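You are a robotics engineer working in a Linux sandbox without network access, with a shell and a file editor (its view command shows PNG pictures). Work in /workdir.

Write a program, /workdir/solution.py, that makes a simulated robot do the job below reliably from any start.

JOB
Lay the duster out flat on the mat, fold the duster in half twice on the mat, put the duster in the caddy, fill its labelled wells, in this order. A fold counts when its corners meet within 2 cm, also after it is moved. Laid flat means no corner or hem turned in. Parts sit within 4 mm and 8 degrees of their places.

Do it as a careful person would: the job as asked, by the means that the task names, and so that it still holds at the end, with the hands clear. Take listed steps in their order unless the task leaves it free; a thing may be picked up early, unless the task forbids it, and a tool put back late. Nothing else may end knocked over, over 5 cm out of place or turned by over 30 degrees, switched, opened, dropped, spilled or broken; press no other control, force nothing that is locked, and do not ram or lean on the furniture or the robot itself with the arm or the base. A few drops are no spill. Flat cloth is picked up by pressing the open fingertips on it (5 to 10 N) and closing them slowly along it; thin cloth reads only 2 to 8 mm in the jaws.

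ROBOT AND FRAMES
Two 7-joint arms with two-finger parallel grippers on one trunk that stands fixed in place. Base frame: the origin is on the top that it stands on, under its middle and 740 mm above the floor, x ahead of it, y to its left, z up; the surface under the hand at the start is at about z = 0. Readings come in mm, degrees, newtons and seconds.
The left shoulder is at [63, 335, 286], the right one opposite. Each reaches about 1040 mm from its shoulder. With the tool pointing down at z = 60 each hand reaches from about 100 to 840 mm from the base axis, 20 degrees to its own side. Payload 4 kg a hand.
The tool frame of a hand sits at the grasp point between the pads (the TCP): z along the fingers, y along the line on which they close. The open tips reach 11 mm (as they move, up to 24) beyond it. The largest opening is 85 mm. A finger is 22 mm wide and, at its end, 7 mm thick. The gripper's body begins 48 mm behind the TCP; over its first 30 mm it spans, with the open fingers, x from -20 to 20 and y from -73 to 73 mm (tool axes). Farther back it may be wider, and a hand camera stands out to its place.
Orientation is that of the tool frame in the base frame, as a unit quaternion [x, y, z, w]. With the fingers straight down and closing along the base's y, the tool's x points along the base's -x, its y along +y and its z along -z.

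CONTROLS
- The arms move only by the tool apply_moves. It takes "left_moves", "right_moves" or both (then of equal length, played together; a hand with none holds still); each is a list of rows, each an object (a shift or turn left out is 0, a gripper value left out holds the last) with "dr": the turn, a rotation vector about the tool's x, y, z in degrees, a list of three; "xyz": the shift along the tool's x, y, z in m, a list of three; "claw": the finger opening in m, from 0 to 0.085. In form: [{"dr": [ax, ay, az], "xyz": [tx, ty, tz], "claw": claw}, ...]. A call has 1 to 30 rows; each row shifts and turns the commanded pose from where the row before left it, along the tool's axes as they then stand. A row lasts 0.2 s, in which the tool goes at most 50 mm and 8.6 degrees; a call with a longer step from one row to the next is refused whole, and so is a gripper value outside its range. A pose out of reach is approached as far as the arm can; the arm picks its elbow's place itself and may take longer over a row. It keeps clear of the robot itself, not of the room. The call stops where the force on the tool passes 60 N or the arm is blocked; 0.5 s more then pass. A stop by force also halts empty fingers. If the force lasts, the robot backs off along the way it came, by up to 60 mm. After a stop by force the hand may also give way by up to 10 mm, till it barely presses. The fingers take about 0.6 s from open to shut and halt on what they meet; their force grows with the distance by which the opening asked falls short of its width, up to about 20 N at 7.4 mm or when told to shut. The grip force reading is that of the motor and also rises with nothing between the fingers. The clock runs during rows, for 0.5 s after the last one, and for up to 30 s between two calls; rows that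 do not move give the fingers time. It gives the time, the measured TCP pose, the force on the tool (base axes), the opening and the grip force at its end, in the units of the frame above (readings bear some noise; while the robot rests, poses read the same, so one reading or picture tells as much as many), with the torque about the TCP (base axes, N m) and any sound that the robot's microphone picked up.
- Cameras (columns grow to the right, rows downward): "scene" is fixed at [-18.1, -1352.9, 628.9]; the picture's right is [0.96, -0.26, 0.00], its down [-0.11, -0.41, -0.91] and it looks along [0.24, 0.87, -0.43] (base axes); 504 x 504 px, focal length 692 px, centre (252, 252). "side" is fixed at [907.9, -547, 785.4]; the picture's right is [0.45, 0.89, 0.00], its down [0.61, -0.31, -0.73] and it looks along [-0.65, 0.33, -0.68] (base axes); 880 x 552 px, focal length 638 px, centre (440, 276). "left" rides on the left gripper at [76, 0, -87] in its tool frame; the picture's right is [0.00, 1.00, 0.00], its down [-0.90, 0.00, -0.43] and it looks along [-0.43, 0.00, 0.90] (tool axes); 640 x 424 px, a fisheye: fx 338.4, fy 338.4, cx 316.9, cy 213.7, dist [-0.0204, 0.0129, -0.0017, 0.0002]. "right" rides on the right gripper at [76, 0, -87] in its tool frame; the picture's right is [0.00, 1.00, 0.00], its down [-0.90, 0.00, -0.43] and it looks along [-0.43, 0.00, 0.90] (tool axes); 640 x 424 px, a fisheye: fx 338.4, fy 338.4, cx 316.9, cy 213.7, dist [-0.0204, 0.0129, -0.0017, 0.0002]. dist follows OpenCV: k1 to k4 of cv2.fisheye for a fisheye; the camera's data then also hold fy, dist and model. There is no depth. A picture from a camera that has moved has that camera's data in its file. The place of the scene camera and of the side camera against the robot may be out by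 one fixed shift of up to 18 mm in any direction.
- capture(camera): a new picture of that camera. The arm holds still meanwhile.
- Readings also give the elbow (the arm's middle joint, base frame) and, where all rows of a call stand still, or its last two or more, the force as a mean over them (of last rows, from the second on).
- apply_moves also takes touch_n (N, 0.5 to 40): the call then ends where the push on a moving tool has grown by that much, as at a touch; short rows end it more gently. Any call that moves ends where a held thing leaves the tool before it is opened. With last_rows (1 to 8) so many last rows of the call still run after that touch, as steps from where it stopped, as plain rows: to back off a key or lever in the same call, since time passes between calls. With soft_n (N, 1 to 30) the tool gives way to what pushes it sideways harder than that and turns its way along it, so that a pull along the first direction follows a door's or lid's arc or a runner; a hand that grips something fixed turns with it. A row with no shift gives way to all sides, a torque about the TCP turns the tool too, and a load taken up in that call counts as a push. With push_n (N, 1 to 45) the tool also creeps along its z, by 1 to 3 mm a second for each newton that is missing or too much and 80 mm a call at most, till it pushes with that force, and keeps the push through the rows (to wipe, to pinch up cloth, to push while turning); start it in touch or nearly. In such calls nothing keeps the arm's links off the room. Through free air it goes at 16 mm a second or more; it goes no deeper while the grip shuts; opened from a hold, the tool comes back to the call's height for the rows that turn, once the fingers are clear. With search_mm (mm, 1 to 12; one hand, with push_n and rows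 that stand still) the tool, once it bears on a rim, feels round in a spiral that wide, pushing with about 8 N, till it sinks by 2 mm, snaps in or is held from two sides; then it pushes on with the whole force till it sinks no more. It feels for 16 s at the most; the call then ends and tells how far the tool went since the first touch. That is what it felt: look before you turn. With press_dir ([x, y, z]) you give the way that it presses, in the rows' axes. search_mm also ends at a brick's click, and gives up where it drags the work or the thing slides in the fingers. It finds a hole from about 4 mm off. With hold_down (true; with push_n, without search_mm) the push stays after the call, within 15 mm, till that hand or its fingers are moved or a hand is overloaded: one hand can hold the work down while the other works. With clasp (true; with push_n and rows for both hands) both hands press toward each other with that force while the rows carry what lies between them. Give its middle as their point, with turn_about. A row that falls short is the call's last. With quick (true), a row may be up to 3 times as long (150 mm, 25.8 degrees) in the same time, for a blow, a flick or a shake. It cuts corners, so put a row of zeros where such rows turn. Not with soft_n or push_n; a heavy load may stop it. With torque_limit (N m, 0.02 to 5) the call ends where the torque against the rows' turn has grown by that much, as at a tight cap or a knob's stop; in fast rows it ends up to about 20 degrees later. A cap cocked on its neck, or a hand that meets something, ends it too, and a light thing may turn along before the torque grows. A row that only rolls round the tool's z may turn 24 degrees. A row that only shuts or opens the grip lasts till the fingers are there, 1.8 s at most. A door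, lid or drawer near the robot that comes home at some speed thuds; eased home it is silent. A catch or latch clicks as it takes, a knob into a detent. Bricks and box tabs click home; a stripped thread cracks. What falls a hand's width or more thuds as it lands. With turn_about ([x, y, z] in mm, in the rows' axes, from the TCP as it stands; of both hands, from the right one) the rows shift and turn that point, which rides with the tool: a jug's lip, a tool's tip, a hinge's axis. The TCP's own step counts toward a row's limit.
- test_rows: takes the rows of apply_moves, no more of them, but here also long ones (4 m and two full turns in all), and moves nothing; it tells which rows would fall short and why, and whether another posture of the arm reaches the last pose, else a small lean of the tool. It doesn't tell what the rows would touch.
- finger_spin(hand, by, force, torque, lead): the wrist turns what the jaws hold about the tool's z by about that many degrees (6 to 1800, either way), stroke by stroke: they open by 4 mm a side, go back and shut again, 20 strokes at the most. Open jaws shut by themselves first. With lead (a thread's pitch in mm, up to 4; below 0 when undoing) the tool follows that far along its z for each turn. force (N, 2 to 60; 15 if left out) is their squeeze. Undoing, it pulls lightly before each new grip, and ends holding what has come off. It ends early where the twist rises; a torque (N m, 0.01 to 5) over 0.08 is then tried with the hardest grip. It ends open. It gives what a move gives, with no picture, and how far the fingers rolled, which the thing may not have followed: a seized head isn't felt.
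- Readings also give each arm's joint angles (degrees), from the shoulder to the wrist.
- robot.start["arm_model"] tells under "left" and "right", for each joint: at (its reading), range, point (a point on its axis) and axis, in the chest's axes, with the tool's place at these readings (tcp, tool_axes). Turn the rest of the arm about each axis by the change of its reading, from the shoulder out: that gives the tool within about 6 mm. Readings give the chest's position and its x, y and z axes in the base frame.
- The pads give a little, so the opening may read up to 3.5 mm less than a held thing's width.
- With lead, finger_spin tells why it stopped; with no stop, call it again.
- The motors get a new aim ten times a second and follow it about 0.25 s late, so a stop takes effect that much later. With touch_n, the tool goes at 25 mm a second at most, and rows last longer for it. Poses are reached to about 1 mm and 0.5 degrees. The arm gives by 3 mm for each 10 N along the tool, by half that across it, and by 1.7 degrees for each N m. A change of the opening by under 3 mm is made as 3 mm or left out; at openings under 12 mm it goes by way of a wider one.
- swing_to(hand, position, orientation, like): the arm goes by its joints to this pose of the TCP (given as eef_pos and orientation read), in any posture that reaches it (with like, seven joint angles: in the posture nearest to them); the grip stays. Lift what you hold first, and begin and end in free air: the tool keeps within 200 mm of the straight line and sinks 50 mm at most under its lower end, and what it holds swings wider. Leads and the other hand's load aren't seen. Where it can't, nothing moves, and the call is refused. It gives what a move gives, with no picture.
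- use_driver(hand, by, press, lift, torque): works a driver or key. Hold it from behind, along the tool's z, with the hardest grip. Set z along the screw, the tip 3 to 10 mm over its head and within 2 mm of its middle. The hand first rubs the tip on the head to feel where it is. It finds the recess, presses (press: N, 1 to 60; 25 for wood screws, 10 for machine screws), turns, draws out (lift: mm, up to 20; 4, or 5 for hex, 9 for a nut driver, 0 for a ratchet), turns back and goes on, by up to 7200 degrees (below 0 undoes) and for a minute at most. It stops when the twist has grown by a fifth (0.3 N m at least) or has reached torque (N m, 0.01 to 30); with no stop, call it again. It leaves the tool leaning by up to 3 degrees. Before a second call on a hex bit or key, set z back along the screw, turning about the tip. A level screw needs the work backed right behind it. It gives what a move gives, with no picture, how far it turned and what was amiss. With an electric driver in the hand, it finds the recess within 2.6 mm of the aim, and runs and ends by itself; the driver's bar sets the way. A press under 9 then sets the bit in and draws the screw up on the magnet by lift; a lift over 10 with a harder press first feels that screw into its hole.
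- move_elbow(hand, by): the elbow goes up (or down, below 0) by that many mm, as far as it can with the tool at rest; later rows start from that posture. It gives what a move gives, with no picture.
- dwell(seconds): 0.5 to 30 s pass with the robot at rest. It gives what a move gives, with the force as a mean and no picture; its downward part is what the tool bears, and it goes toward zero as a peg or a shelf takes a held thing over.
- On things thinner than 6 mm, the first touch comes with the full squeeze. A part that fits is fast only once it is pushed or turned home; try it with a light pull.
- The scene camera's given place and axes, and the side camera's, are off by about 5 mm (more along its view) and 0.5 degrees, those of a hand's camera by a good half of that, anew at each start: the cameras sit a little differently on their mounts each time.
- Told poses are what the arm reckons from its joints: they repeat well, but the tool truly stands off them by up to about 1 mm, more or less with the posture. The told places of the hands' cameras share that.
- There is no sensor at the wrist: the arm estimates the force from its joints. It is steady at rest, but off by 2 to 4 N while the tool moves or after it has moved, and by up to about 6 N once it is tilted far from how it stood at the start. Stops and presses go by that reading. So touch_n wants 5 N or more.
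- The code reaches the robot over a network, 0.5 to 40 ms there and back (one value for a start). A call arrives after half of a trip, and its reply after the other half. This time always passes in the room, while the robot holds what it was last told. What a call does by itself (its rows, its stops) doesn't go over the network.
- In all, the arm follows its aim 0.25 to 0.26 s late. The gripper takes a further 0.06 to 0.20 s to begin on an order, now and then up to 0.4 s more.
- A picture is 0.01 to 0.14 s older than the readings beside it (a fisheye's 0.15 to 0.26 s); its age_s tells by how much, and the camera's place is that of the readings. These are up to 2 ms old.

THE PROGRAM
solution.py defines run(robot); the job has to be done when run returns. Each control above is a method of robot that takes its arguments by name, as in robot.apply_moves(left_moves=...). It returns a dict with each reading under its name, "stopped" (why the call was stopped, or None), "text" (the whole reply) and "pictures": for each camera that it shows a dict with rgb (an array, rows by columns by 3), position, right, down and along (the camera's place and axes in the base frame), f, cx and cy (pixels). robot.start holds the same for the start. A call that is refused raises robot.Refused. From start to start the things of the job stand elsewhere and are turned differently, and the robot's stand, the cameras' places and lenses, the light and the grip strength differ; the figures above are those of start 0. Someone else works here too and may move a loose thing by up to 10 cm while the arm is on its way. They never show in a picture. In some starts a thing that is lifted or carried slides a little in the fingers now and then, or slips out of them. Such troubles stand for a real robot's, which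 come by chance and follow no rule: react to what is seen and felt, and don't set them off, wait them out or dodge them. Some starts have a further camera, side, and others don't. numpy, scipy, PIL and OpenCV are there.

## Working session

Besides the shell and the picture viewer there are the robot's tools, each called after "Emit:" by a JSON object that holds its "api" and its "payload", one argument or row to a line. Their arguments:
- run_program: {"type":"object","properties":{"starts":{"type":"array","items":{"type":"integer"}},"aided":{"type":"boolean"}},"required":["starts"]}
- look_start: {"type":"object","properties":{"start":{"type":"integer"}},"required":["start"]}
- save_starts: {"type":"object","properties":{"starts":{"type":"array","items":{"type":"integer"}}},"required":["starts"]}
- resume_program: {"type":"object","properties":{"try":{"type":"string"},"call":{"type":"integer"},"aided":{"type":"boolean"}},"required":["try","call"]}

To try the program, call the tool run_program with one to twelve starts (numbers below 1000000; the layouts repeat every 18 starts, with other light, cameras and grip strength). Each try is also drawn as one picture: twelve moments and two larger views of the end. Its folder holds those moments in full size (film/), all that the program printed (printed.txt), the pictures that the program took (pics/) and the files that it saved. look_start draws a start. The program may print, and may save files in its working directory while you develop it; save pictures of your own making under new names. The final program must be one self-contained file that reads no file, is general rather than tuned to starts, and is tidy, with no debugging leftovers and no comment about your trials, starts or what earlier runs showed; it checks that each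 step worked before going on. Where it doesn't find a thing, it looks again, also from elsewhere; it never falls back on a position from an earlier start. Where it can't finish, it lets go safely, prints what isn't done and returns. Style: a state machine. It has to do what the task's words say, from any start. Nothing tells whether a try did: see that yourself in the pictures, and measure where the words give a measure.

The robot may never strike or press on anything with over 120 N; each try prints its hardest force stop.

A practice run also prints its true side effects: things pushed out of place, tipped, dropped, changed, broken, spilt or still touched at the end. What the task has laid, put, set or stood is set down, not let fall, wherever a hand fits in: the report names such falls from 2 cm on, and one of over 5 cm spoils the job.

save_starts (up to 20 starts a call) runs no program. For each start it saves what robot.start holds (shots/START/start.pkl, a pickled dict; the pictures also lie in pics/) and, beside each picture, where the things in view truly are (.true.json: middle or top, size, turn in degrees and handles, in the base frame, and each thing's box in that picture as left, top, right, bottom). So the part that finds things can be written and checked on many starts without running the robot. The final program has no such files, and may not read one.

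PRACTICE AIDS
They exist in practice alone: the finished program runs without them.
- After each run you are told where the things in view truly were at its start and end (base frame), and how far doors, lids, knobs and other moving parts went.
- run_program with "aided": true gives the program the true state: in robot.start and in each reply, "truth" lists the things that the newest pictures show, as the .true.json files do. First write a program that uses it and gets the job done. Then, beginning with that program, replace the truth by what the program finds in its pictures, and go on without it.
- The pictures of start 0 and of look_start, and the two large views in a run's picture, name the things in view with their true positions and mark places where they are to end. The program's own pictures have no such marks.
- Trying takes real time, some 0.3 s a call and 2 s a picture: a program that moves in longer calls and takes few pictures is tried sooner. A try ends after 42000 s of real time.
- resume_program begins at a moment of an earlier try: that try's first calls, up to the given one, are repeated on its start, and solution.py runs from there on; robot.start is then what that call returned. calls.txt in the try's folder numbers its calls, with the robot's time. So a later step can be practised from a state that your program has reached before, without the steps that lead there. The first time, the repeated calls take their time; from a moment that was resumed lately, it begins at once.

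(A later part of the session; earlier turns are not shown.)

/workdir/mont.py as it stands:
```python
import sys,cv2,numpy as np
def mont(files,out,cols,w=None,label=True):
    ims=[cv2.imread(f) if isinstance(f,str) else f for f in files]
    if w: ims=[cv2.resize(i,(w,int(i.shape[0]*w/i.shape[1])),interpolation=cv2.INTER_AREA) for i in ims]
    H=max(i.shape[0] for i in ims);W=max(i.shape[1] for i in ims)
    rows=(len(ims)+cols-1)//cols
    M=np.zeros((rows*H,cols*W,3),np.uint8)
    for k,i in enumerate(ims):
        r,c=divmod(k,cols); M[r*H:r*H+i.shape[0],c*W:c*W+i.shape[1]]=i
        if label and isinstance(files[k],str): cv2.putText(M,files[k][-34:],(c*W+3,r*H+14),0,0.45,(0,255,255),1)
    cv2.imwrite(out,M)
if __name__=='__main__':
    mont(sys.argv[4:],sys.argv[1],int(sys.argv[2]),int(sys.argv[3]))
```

View /workdir/v/a.png

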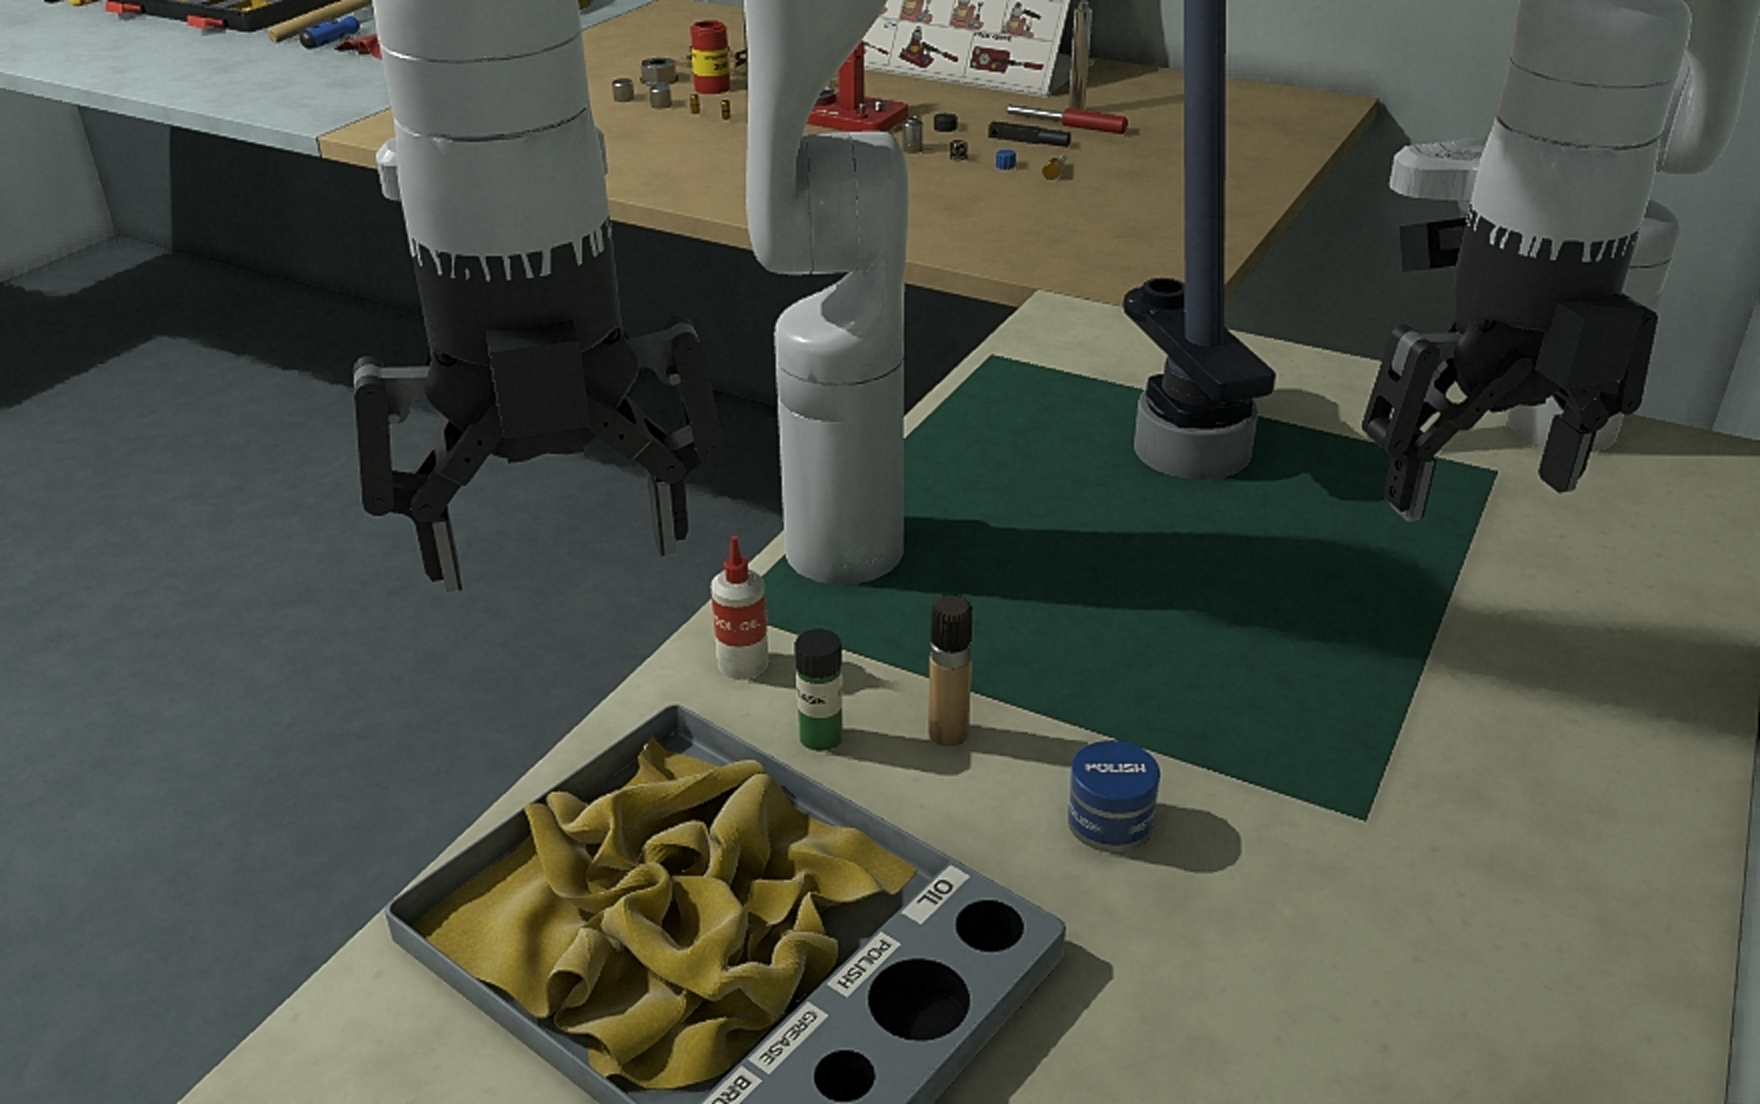

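View /workdir/v/b.png

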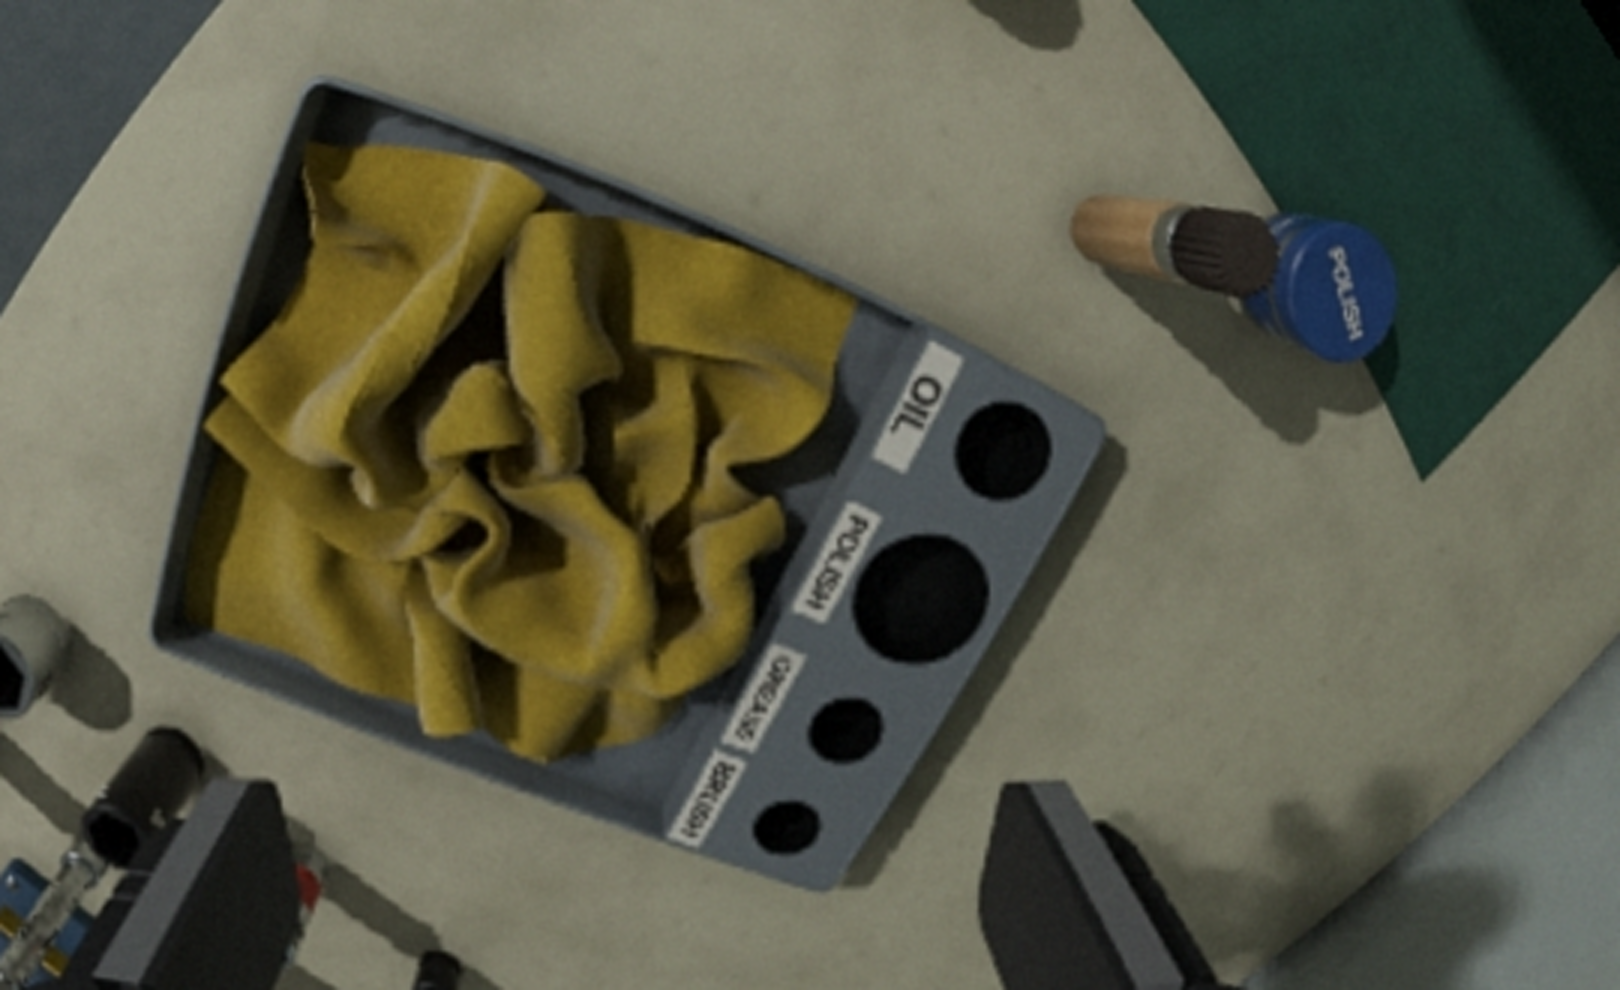

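View /workdir/v/c.png

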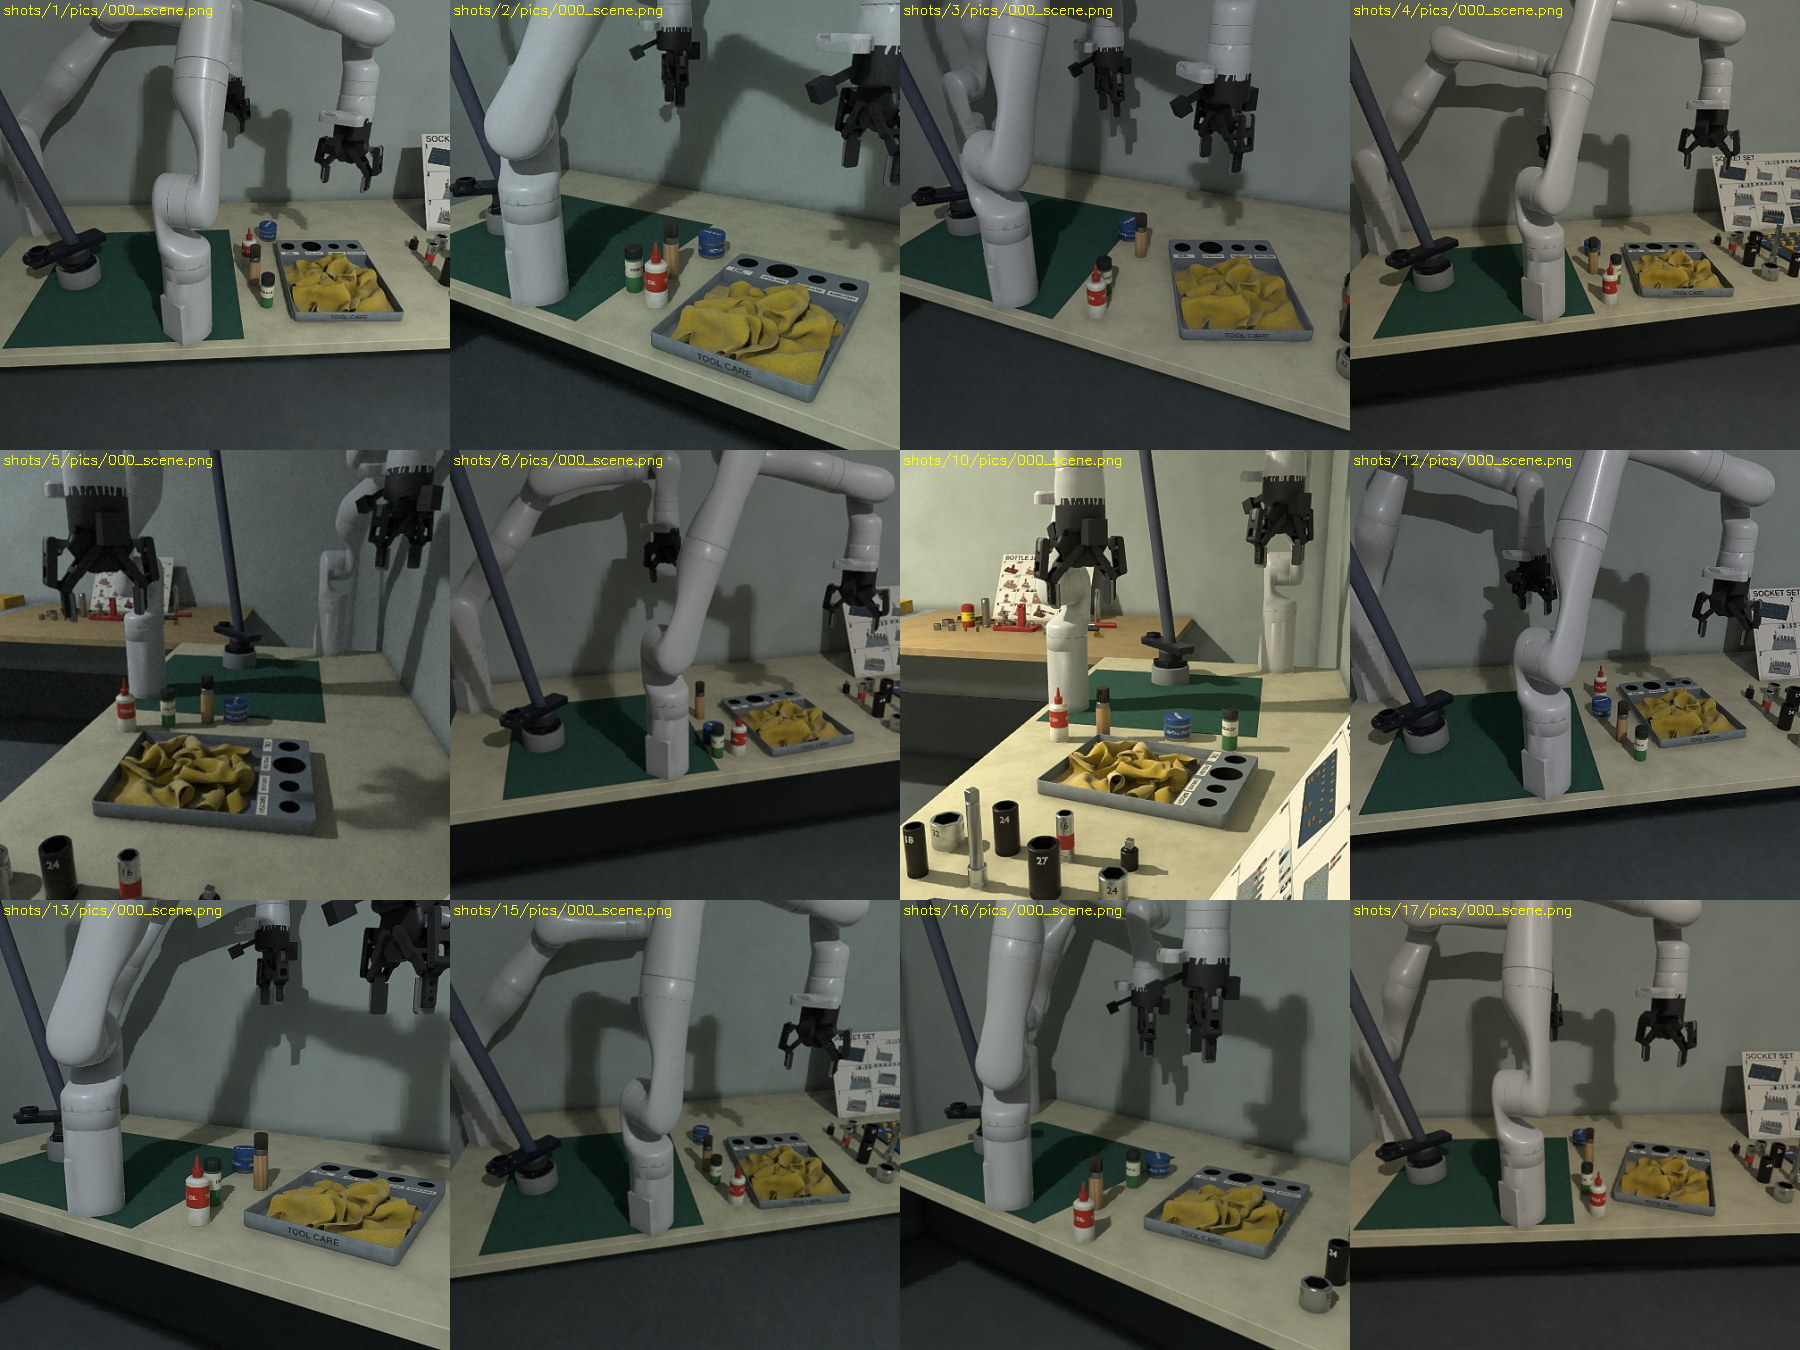

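```bash
cd /workdir; cat > lib0.py <<'E'
import math, time, pickle
import numpy as np, cv2
from scipy.spatial.transform import Rotation as Rot

S2=math.sqrt(.5)
def uv(u,v,z=0.): return np.array([110+(u+v)*S2,-103+(v-u)*S2,z])
def touv(p): return np.round([((p[0]-110)-(p[1]+103))*S2,((p[0]-110)+(p[1]+103))*S2,p[2]],1)
def down(yaw,tilt=0.,tdir=0.):
    """tool down, tool -x pointing along yaw; fingers leaning by tilt toward heading tdir"""
    R=Rot.from_euler('z',yaw,degrees=True)*Rot.from_quat([0,1,0,0])
    a=math.radians(tdir)
    return Rot.from_rotvec(np.array([math.sin(a),-math.cos(a),0])*math.radians(tilt))*R
class Bot:
    def __init__(s,robot):
        s.r=robot; s.last=robot.start; s.n=0
        s.cmd={h:s.pose(h) for h in('left','right')}
        s.t0=time.time()
    def pose(s,h): return np.array(s.last[h+'_eef_pos'],float),Rot.from_quat(s.last[h+'_orientation'])
    def rows(s,h,p,R,n,claw=None,frm=None):
        p0,R0=frm or s.pose(h); out=[]
        rv=(R0.inv()*R).as_rotvec()
        for i in range(n):
            Ri=R0*Rot.from_rotvec(rv*i/n)
            r={'xyz':(Ri.inv().apply((p-p0)/n)/1000).tolist(),'dr':np.degrees(rv/n).tolist()}
            if claw is not None: r['claw']=claw/1000
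            out.append(r)
        return out
    def go(s,step=40,astep=8,pad=0,**kw):
        tg={h:kw.pop(h) for h in('left','right') if h in kw}
        n=1
        for h,t in tg.items():
            p0,R0=s.pose(h)
            if t[0] is None: t=(p0,)+tuple(t[1:])
            if t[1] is None: t=(t[0],R0)+tuple(t[2:])
            tg[h]=t
            n=max(n,math.ceil(np.linalg.norm(t[0]-p0)/step),math.ceil(np.degrees((R0.inv()*t[1]).magnitude())/astep))
        rows={h+'_moves':s.rows(h,np.array(t[0],float),t[1],n,t[2] if len(t)>2 else None)+[{}]*pad for h,t in tg.items()}
        for i in range(0,n+pad,30):
            t=time.time()
            s.last=s.r.apply_moves(**{k:v[i:i+30] for k,v in rows.items()},**kw)
            s.show(tg,time.time()-t)
            if s.last['stopped']: break
        return s.last
    def show(s,hs,dt=0):
        L=s.last
        for h in hs:
            print(f"t={L['clock']:.1f} rt={dt:.1f} {h} uv={touv(L[h+'_eef_pos'])} q={L[h+'_orientation']} F={L[h+'_wrist_force']} gap={L[h+'_finger_gap']} g={L[h+'_grip_force']} J={L[h+'_joint angles']} elb={touv(L[h+'_elbow'])} stop={L['stopped']} pics={list(L.get('pictures',{}))}")
    def cap(s,c):
        t=time.time(); r=s.r.capture(camera=c); 
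        print('capture',c,round(time.time()-t,1),r['clock'] if 'clock' in r else None)
        s.duster(r)
        return r['pictures'][c]
    def duster(s,r=None):
        r=r or s.last
        for t in things(r):
            if t['name']=='duster':
                print('   duster',touv(t['centre']),'own',[touv(c).tolist() for c in t['own_corners']],'open',t['lies_open'],'top',t['top_z'],{k:v for k,v in t.items() if k not in('name','centre','own_corners','lies_open','top_z','corners','box')}); return t
def things(r):
    t=r.get('truth') or []
    return t
E
cat > e1.py <<'E'
def run(robot):
    b=Bot(robot)
    print(robot.start.get('truth'))
    print([a for a in dir(robot) if not a.startswith('_')])
    b.go(right=(uv(420,0,330),down(0)))
    print(b.last['text']); print(b.last.keys())
    b.cap('right')
    b.go(left=(uv(100,150,300),down(-45)))
    b.cap('left')
    b.cap('side')
    print(b.last.get('truth'))
    b.go(left=(uv(100,100,300),down(-135)))
    b.cap('left')
    b.cap('side')
    b.cap('scene')
E
cat lib0.py e1.py > solution.py
```

```text
(no output)
```

Emit:
{"api": "run_program", "payload": {
  "starts": [4],
  "aided": true
}}

```text
start 4: the program ran to its end; ended at 6 s after 9 calls; force stops 0; side effects: none; picture: runs/002_start4/film.png
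truly, at the start (base frame, mm): duster middle [393.0, -526.0, 17.0], its own corners [[247.0, -512.0, 12.0], [364.0, -676.0, 5.0], [498.0, -587.0, 5.0], [402.0, -381.0, 5.0]], 34% lying open; mat top [110.0, -103.0, 2.0], turned 45.0 degrees; caddy top [391.0, -525.0, 4.0], turned 34.0 degrees; caddy middle [423.0, -503.0, 13.0], turned -56.0 degrees; tool oil dropper middle [174.0, -436.0, 54.0], turned -32.0 degrees; polish tin middle [396.0, -254.0, 23.0], turned 71.0 degrees; grease stick middle [266.0, -404.0, 40.0], turned 110.0 degrees; round brush middle [287.0, -322.0, 53.0], turned -50.0 degrees; deep twenty-four socket middle [585.0, -682.0, 33.0], turned -57.0 degrees; spark plug socket middle [641.0, -623.0, 32.0], turned -66.0 degrees; short thirty-two socket middle [524.0, -744.0, 19.0], turned 151.0 degrees; tall socket extension middle [639.0, -740.0, 63.0], turned -75.0 degrees; deep eighteen socket middle [576.0, -797.0, 33.0], turned 165.0 degrees; drive adaptor middle [705.0, -565.0, 20.0], turned -58.0 degrees; deep twenty-seven socket middle [699.0, -679.0, 33.0], turned -60.0 degrees; short twenty-four socket middle [756.0, -619.0, 19.0], turned 175.0 degrees
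truly, at the end (base frame, mm): duster middle [393.0, -526.0, 17.0], its own corners [[247.0, -512.0, 12.0], [364.0, -676.0, 5.0], [498.0, -587.0, 5.0], [402.0, -381.0, 5.0]], 34% lying open; mat top [110.0, -103.0, 2.0], turned 45.0 degrees; caddy top [391.0, -525.0, 4.0], turned 34.0 degrees; caddy middle [423.0, -503.0, 13.0], turned -56.0 degrees; tool oil dropper middle [174.0, -436.0, 54.0], turned -32.0 degrees; polish tin middle [396.0, -254.0, 23.0], turned 71.0 degrees; grease stick middle [266.0, -404.0, 40.0], turned 110.0 degrees; round brush middle [287.0, -322.0, 53.0], turned -50.0 degrees; spark plug socket middle [641.0, -623.0, 32.0], turned -66.0 degrees; deep twenty-four socket middle [585.0, -682.0, 33.0], turned -57.0 degrees
5.6, 5.0], [616.6, -67.9, 5.0], [403.1, 9.9, 5.0]] open 0.34 top 55.0 {}
capture side 1.2 None
   duster [499.2 -99.   17. ] own [[386.1, -192.3, 12.0], [584.8, -225.6, 5.0], [616.6, -67.9, 5.0], [403.1, 9.9, 5.0]] open 0.34 top 55.0 {}
[{'name': 'duster', 'centre': [393.0, -526.0, 17.0], 'corners': [[247.0, -512.0, 12.0], [364.0, -676.0, 5.0], [510.0, -551.0, 5.0], [402.0, -381.0, 5.0]], 'top_z': 55.0, 'own_corners': [[247.0, -512.0, 12.0], [364.0, -676.0, 5.0], [498.0, -587.0, 5.0], [402.0, -381.0, 5.0]], 'lies_open': 0.34}, {'name': 'mat', 'top': [110.0, -103.0, 2.0], 'size': [464.0, 464.0], 'yaw': 45.0}, {'name': 'caddy', 'top': [391.0, -525.0, 4.0], 'size': [224.0, 224.0], 'yaw': 34.0}, {'name': 'caddy', 'centre': [423.0, -503.0, 13.0], 'size': [232.0, 310.0, 26.0], 'yaw': -56.0, 'tilt': 0, 'foot_top_z': [0.0, 26.0]}, {'name': 'tool oil dropper', 'centre': [174.0, -436.0, 54.0], 'size': [35.0, 35.0, 108.0], 'yaw': -32.0, 'tilt': 0, 'foot_top_z': [0.0, 108.0]}, {'name': 'polish tin', 'centre': [396.0, -254.0, 23.0], 'size':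 [52.0, 52.0, 46.0], 'yaw': 71.0, 'tilt': 0, 'foot_top_z': [0.0, 46.0]}, {'name': 'grease stick', 'centre': [266.0, -404.0, 40.0], 'size': [30.0, 30.0, 80.0], 'yaw': 110.0, 'tilt': 0, 'foot_top_z': [0.0, 80.0]}, {'name': 'round brush', 'centre': [287.0, -322.0, 53.0], 'size': [26.0, 26.0, 106.0], 'yaw': -50.0, 'tilt': 0, 'foot_top_z': [0.0, 106.0]}, {'name': 'spark plug socket', 'centre': [641.0, -623.0, 32.0], 'size': [23.0, 23.0, 64.0], 'yaw': -66.0, 'tilt': 0, 'foot_top_z': [0.0, 64.0]}, {'name': 'deep twenty-four socket', 'centre': [585.0, -682.0, 33.0], 'size': [34.0, 34.0, 66.0], 'yaw': -57.0, 'tilt': 0, 'foot_top_z': [0.0, 66.0]}]
t=6.0 rt=1.9 left uv=[ 98.9 114.2 307.1] q=[0.786, 0.618, -0.004, 0.005] F=[0.6, 1.0, 0.2] gap=85.1 g=0.1 J=[25.1, 51.4, -94.1, 77.8, 52.8, 100.1, 175.8] elb=[-40.2 392.4 552.9] stop=stopped in row 9 (left hand): the arm was blocked (upper arm on something outside); the commanded pose is now the measured one pics=[]
capture left 1.1 None
   duster [499.2 -99.   17. ] own [[386.1, -192.3, 12.0], [584.8, -225.6, 5.0], [616.6, -67.9, 5.0], [403.1, 9.9, 5.0]] open 0.34 top 55.0 {}
capture side 0.7 None
   duster [499.2 -99.   17. ] own [[386.1, -192.3, 12.0], [584.8, -225.6, 5.0], [616.6, -67.9, 5.0], [403.1, 9.9, 5.0]] open 0.34 top 55.0 {}
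capture scene 0.5 None
   duster [499.2 -99.   17. ] own [[386.1, -192.3, 12.0], [584.8, -225.6, 5.0], [616.6, -67.9, 5.0], [403.1, 9.9, 5.0]] open 0.34 top 55.0 {}
```

```bash
cd /workdir; ls runs/* runs/*/pics; cut -c1-420 runs/002_start4/printed.txt; cat runs/002_start4/calls.txt | cut -c1-200;  python3 mont.py v/a.png 3 640 runs/002_start4/pics/00[1-9]*.png
```

```text
runs/002_start4:
calls.txt
film
film.png
pics
printed.txt
solution.py

runs/002_start4/pics:
000_left.json
000_left.png
000_right.json
000_right.png
000_scene.json
000_scene.png
000_side.json
000_side.png
002_right.json
002_right.png
004_left.json
004_left.png
005_side.json
005_side.png
008_left.json
008_left.png
009_side.json
009_side.png
010_scene.json
010_scene.png
[{'name': 'duster', 'centre': [393.0, -526.0, 17.0], 'corners': [[247.0, -512.0, 12.0], [364.0, -676.0, 5.0], [510.0, -551.0, 5.0], [402.0, -381.0, 5.0]], 'top_z': 55.0, 'own_corners': [[247.0, -512.0, 12.0], [364.0, -676.0, 5.0], [498.0, -587.0, 5.0], [402.0, -381.0, 5.0]], 'lies_open': 0.34}, {'name': 'mat', 'top': [110.0, -103.0, 2.0], 'size': [464.0, 464.0], 'yaw': 45.0}, {'name': 'caddy', 'top': [391.0, -525.0, 
['Refused', 'start']
t=1.7 rt=1.2 right uv=[419.8  -0.6 330. ] q=[-0.001, 1.0, 0.0, 0.0] F=[1.0, -2.1, 0.5] gap=85.1 g=0.0 J=[10.4, 6.0, 24.9, 96.3, -2.6, 78.2, -165.0] elb=[ 156.2 -160.4  704. ] stop=None pics=[]
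clock: 1.7
left_eef_pos: [451.3, -87.2, 250.2]
left_orientation: [0.0, 1.0, 0.0, 0.0]
left_wrist_force: [0.1, 0.0, 0.1]
left_torque: [0.04, -0.03, -0.03]
left_finger_gap: 85.1
left_grip_force: 0.1
left_joint angles: [47.8, 38.5, 2.3, 61.5, -1.4, 80.0, 134.2]
left_elbow: [240.0, 139.0, 615.1]
right_eef_pos: [406.4, -400.3, 330.0]
right_orientation: [-0.001, 1.0, 0.0, 0.0]
right_wrist_force: [1.0, -2.1, 0.5]
right_torque: [0.35, -0.19, -0.01]
right_finger_gap: 85.1
right_grip_force: 0.0
right_joint angles: [10.4, 6.0, 24.9, 96.3, -2.6, 78.2, -165.0]
right_elbow: [107.0, -326.9, 704.0]
right joints allow a turn about the tool's z of: [10.0, -340.0]
chest position: [-0.1, 0.0, 285.9]
chest axes: [[1.0, 0.0, 0.0], [0.0, 1.0, 0.0], [0.0, 0.0, 1.0]]
dict_keys(['stopped', 'text', 'clock', 'left_eef_pos', 'left_orientation', 'left_wrist_force', 'left_torque', 'left_finger_gap', 'left_grip_force', 'left_joint angles', 'left_elbow', 'right_eef_pos', 'right_orientation', 'right_wrist_force', 'right_torque', 'right_finger_gap', 'right_grip_force', 'right_joint angles', 'right_elbow', "right joints allow a turn about the tool's z of", 'chest position', 'chest axes', 't
capture right 0.8 None
   duster [499.2 -99.   17. ] own [[386.1, -192.3, 12.0], [584.8, -225.6, 5.0], [616.6, -67.9, 5.0], [403.1, 9.9, 5.0]] open 0.34 top 55.0 {}
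t=3.4 rt=1.3 left uv=[ 99.6 150.  300. ] q=[0.383, 0.924, 0.001, 0.003] F=[-0.2, 1.9, -1.1] gap=85.1 g=0.1 J=[53.3, 21.4, -10.3, 81.6, 4.1, 77.2, 161.2] elb=[-190.3  253.8  677.9] stop=None pics=[]
capture left 0.9 None
   duster [499.2 -99.   17. ] own [[386.1, -192.3, 12.0], [584.8, -225.6, 5.0], [616.6, -67.9, 5.0], [403.1, 9.9, 5.0]] open 0.34 top 55.0 {}
capture side 1.2 None
   duster [499.2 -99.   17. ] own [[386.1, -192.3, 12.0], [584.8, -225.6, 5.0], [616.6, -67.9, 5.0], [403.1, 9.9, 5.0]] open 0.34 top 55.0 {}
[{'name': 'duster', 'centre': [393.0, -526.0, 17.0], 'corners': [[247.0, -512.0, 12.0], [364.0, -676.0, 5.0], [510.0, -551.0, 5.0], [402.0, -381.0, 5.0]], 'top_z': 55.0, 'own_corners': [[247.0, -512.0, 12.0], [364.0, -676.0, 5.0], [498.0, -587.0, 5.0], [402.0, -381.0, 5.0]], 'lies_open': 0.34}, {'name': 'mat', 'top': [110.0, -103.0, 2.0], 'size': [464.0, 464.0], 'yaw': 45.0}, {'name': 'caddy', 'top': [391.0, -525.0, 
t=6.0 rt=1.9 left uv=[ 98.9 114.2 307.1] q=[0.786, 0.618, -0.004, 0.005] F=[0.6, 1.0, 0.2] gap=85.1 g=0.1 J=[25.1, 51.4, -94.1, 77.8, 52.8, 100.1, 175.8] elb=[-40.2 392.4 552.9] stop=stopped in row 9 (left hand): the arm was blocked (upper arm on something outside); the commanded pose is now the measured one pics=[]
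capture left 1.1 None
   duster [499.2 -99.   17. ] own [[386.1, -192.3, 12.0], [584.8, -225.6, 5.0], [616.6, -67.9, 5.0], [403.1, 9.9, 5.0]] open 0.34 top 55.0 {}
capture side 0.7 None
   duster [499.2 -99.   17. ] own [[386.1, -192.3, 12.0], [584.8, -225.6, 5.0], [616.6, -67.9, 5.0], [403.1, 9.9, 5.0]] open 0.34 top 55.0 {}
capture scene 0.5 None
   duster [499.2 -99.   17. ] own [[386.1, -192.3, 12.0], [584.8, -225.6, 5.0], [616.6, -67.9, 5.0], [403.1, 9.9, 5.0]] open 0.34 top 55.0 {}
1 1.7 s apply_moves
2 1.7 s capture
3 3.4 s apply_moves
4 3.4 s capture
5 3.4 s capture
6 6.0 s apply_moves
7 6.0 s capture
8 6.0 s capture
9 6.0 s capture
```

View /workdir/v/a.png

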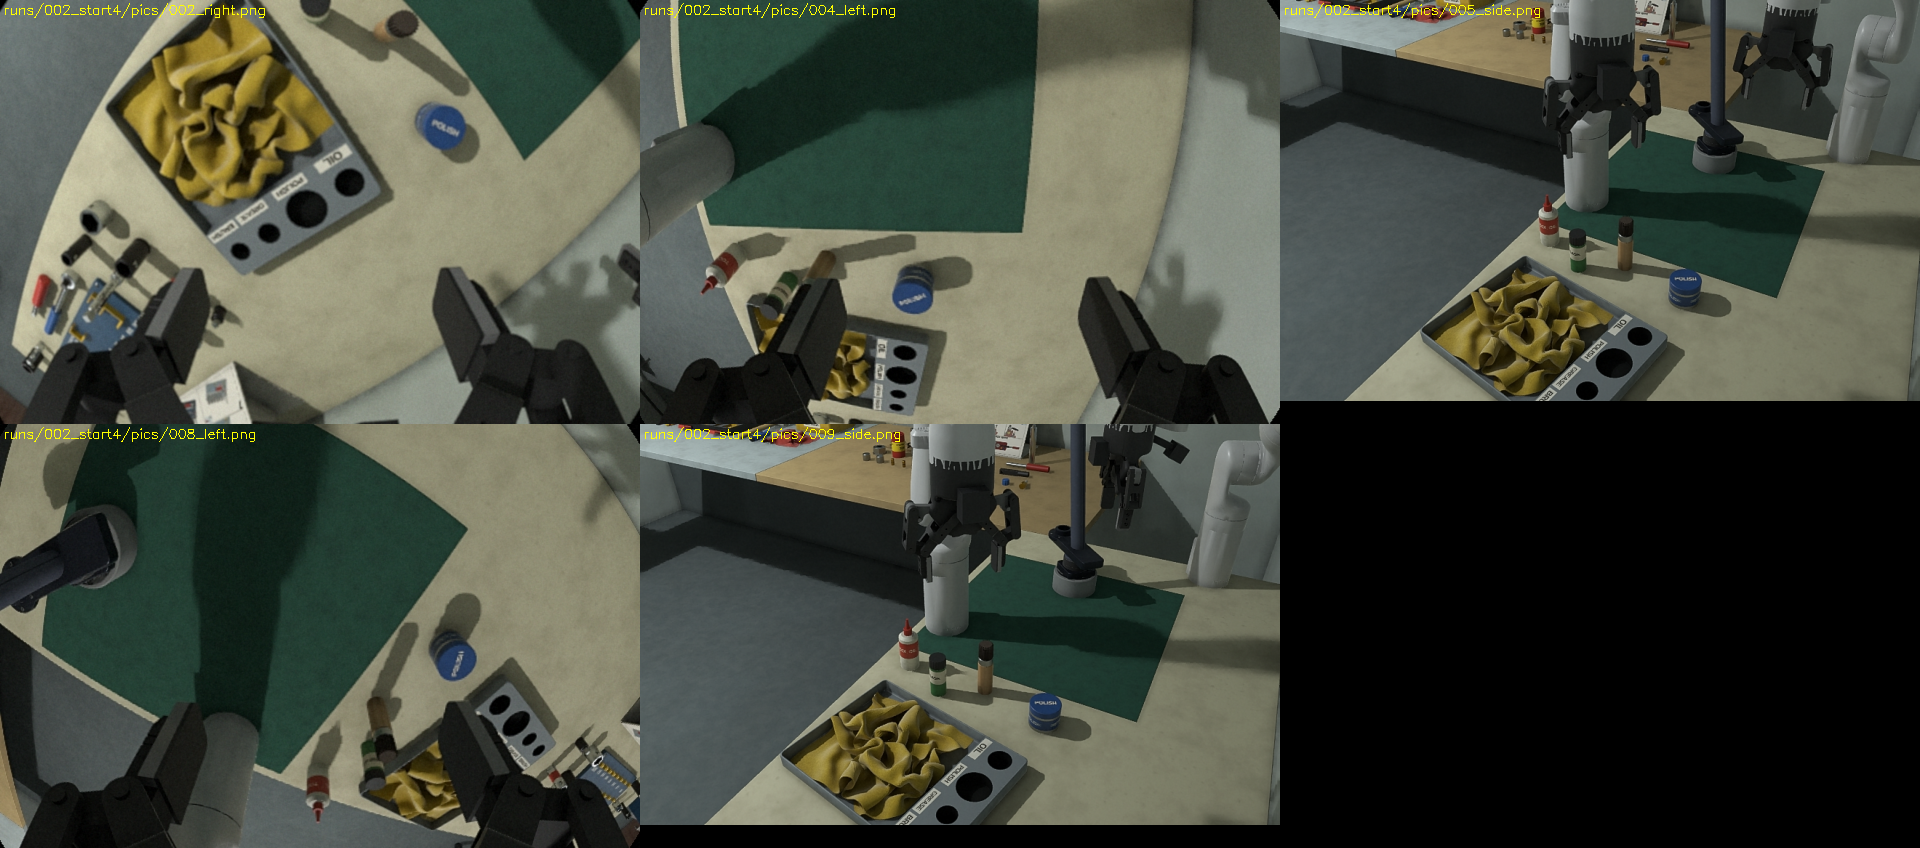

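```bash
cd /workdir; cat > vis.py <<'E'
import json,numpy as np,cv2,math
from lib0 import uv,touv,S2
def load(f):
    f=f.rsplit('.',1)[0]
    c=json.load(open(f+'.json'))
    for k in('position','right','down','along'): c[k]=np.array(c[k],float)
    c['rgb']=cv2.imread(f+'.png')[...,::-1].copy()
    return c
def project(c,P):
    d=np.asarray(P,float)-c['position']
    x,y,z=d@c['right'],d@c['down'],d@c['along']
    if c.get('model')=='fisheye':
        r=np.hypot(x,y)+1e-9; th=np.arctan2(r,z); k=c['dist']; t2=th*th
        s=th*(1+t2*(k[0]+t2*(k[1]+t2*(k[2]+t2*k[3]))))/r
        return np.stack([c['cx']+c['f']*x*s,c['cy']+c['fy']*y*s],-1)
    return np.stack([c['cx']+c['f']*x/z,c['cy']+c['f']*y/z],-1)
def ray(c,px):
    px=np.asarray(px,float)
    x=(px[...,0]-c['cx'])/c['f']; y=(px[...,1]-c['cy'])/c.get('fy',c['f'])
    if c.get('model')=='fisheye':
        rd=np.hypot(x,y)+1e-12; th=rd.copy(); k=c['dist']
        for _ in range(8):
            t2=th*th; th=rd/(1+t2*(k[0]+t2*(k[1]+t2*(k[2]+t2*k[3]))))
        x,y,z=x/rd*np.sin(th),y/rd*np.sin(th),np.cos(th)
    else: z=np.ones_like(x)
    d=x[...,None]*c['right']+y[...,None]*c['down']+z[...,None]*c['along']
    return d/np.linalg.norm(d,axis=-1,keepdims=True)
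def hit(c,px,z):
    d=ray(c,px); return c['position']+d*((z-c['position'][2])/d[...,2])[...,None]
def ortho(c,z=0,u0=-450,u1=850,v0=-300,v1=500,s=1.,grid=True):
    U,V=np.meshgrid(np.arange(u0,u1,1/s),np.arange(v1,v0,-1/s))
    P=np.stack([110+(U+V)*S2,-103+(V-U)*S2,np.full(U.shape,float(z))],-1)
    p=project(c,P).astype(np.float32)
    im=cv2.remap(c['rgb'][...,::-1].copy(),p[...,0],p[...,1],cv2.INTER_CUBIC)
    if grid:
        for u in range(-400,900,100):
            x=int((u-u0)*s); cv2.line(im,(x,0),(x,im.shape[0]),(120,120,0),1); cv2.putText(im,str(u),(x+2,12),0,.4,(0,255,255))
        for v in range(-300,600,100):
            y=int((v1-v)*s); cv2.line(im,(0,y),(im.shape[1],y),(120,120,0),1); cv2.putText(im,str(v),(2,y-2),0,.4,(0,255,255))
    return im
E
python3 - <<'E'
from vis import *
from mont import mont
ims=[ortho(load(f),s=0.75) for f in['runs/002_start4/pics/004_left.png','runs/002_start4/pics/008_left.png','shots/3/pics/000_side.png','shots/5/pics/000_side.png']]
mont(ims,'v/a.png',2)
E
```

```text
(no output)
```

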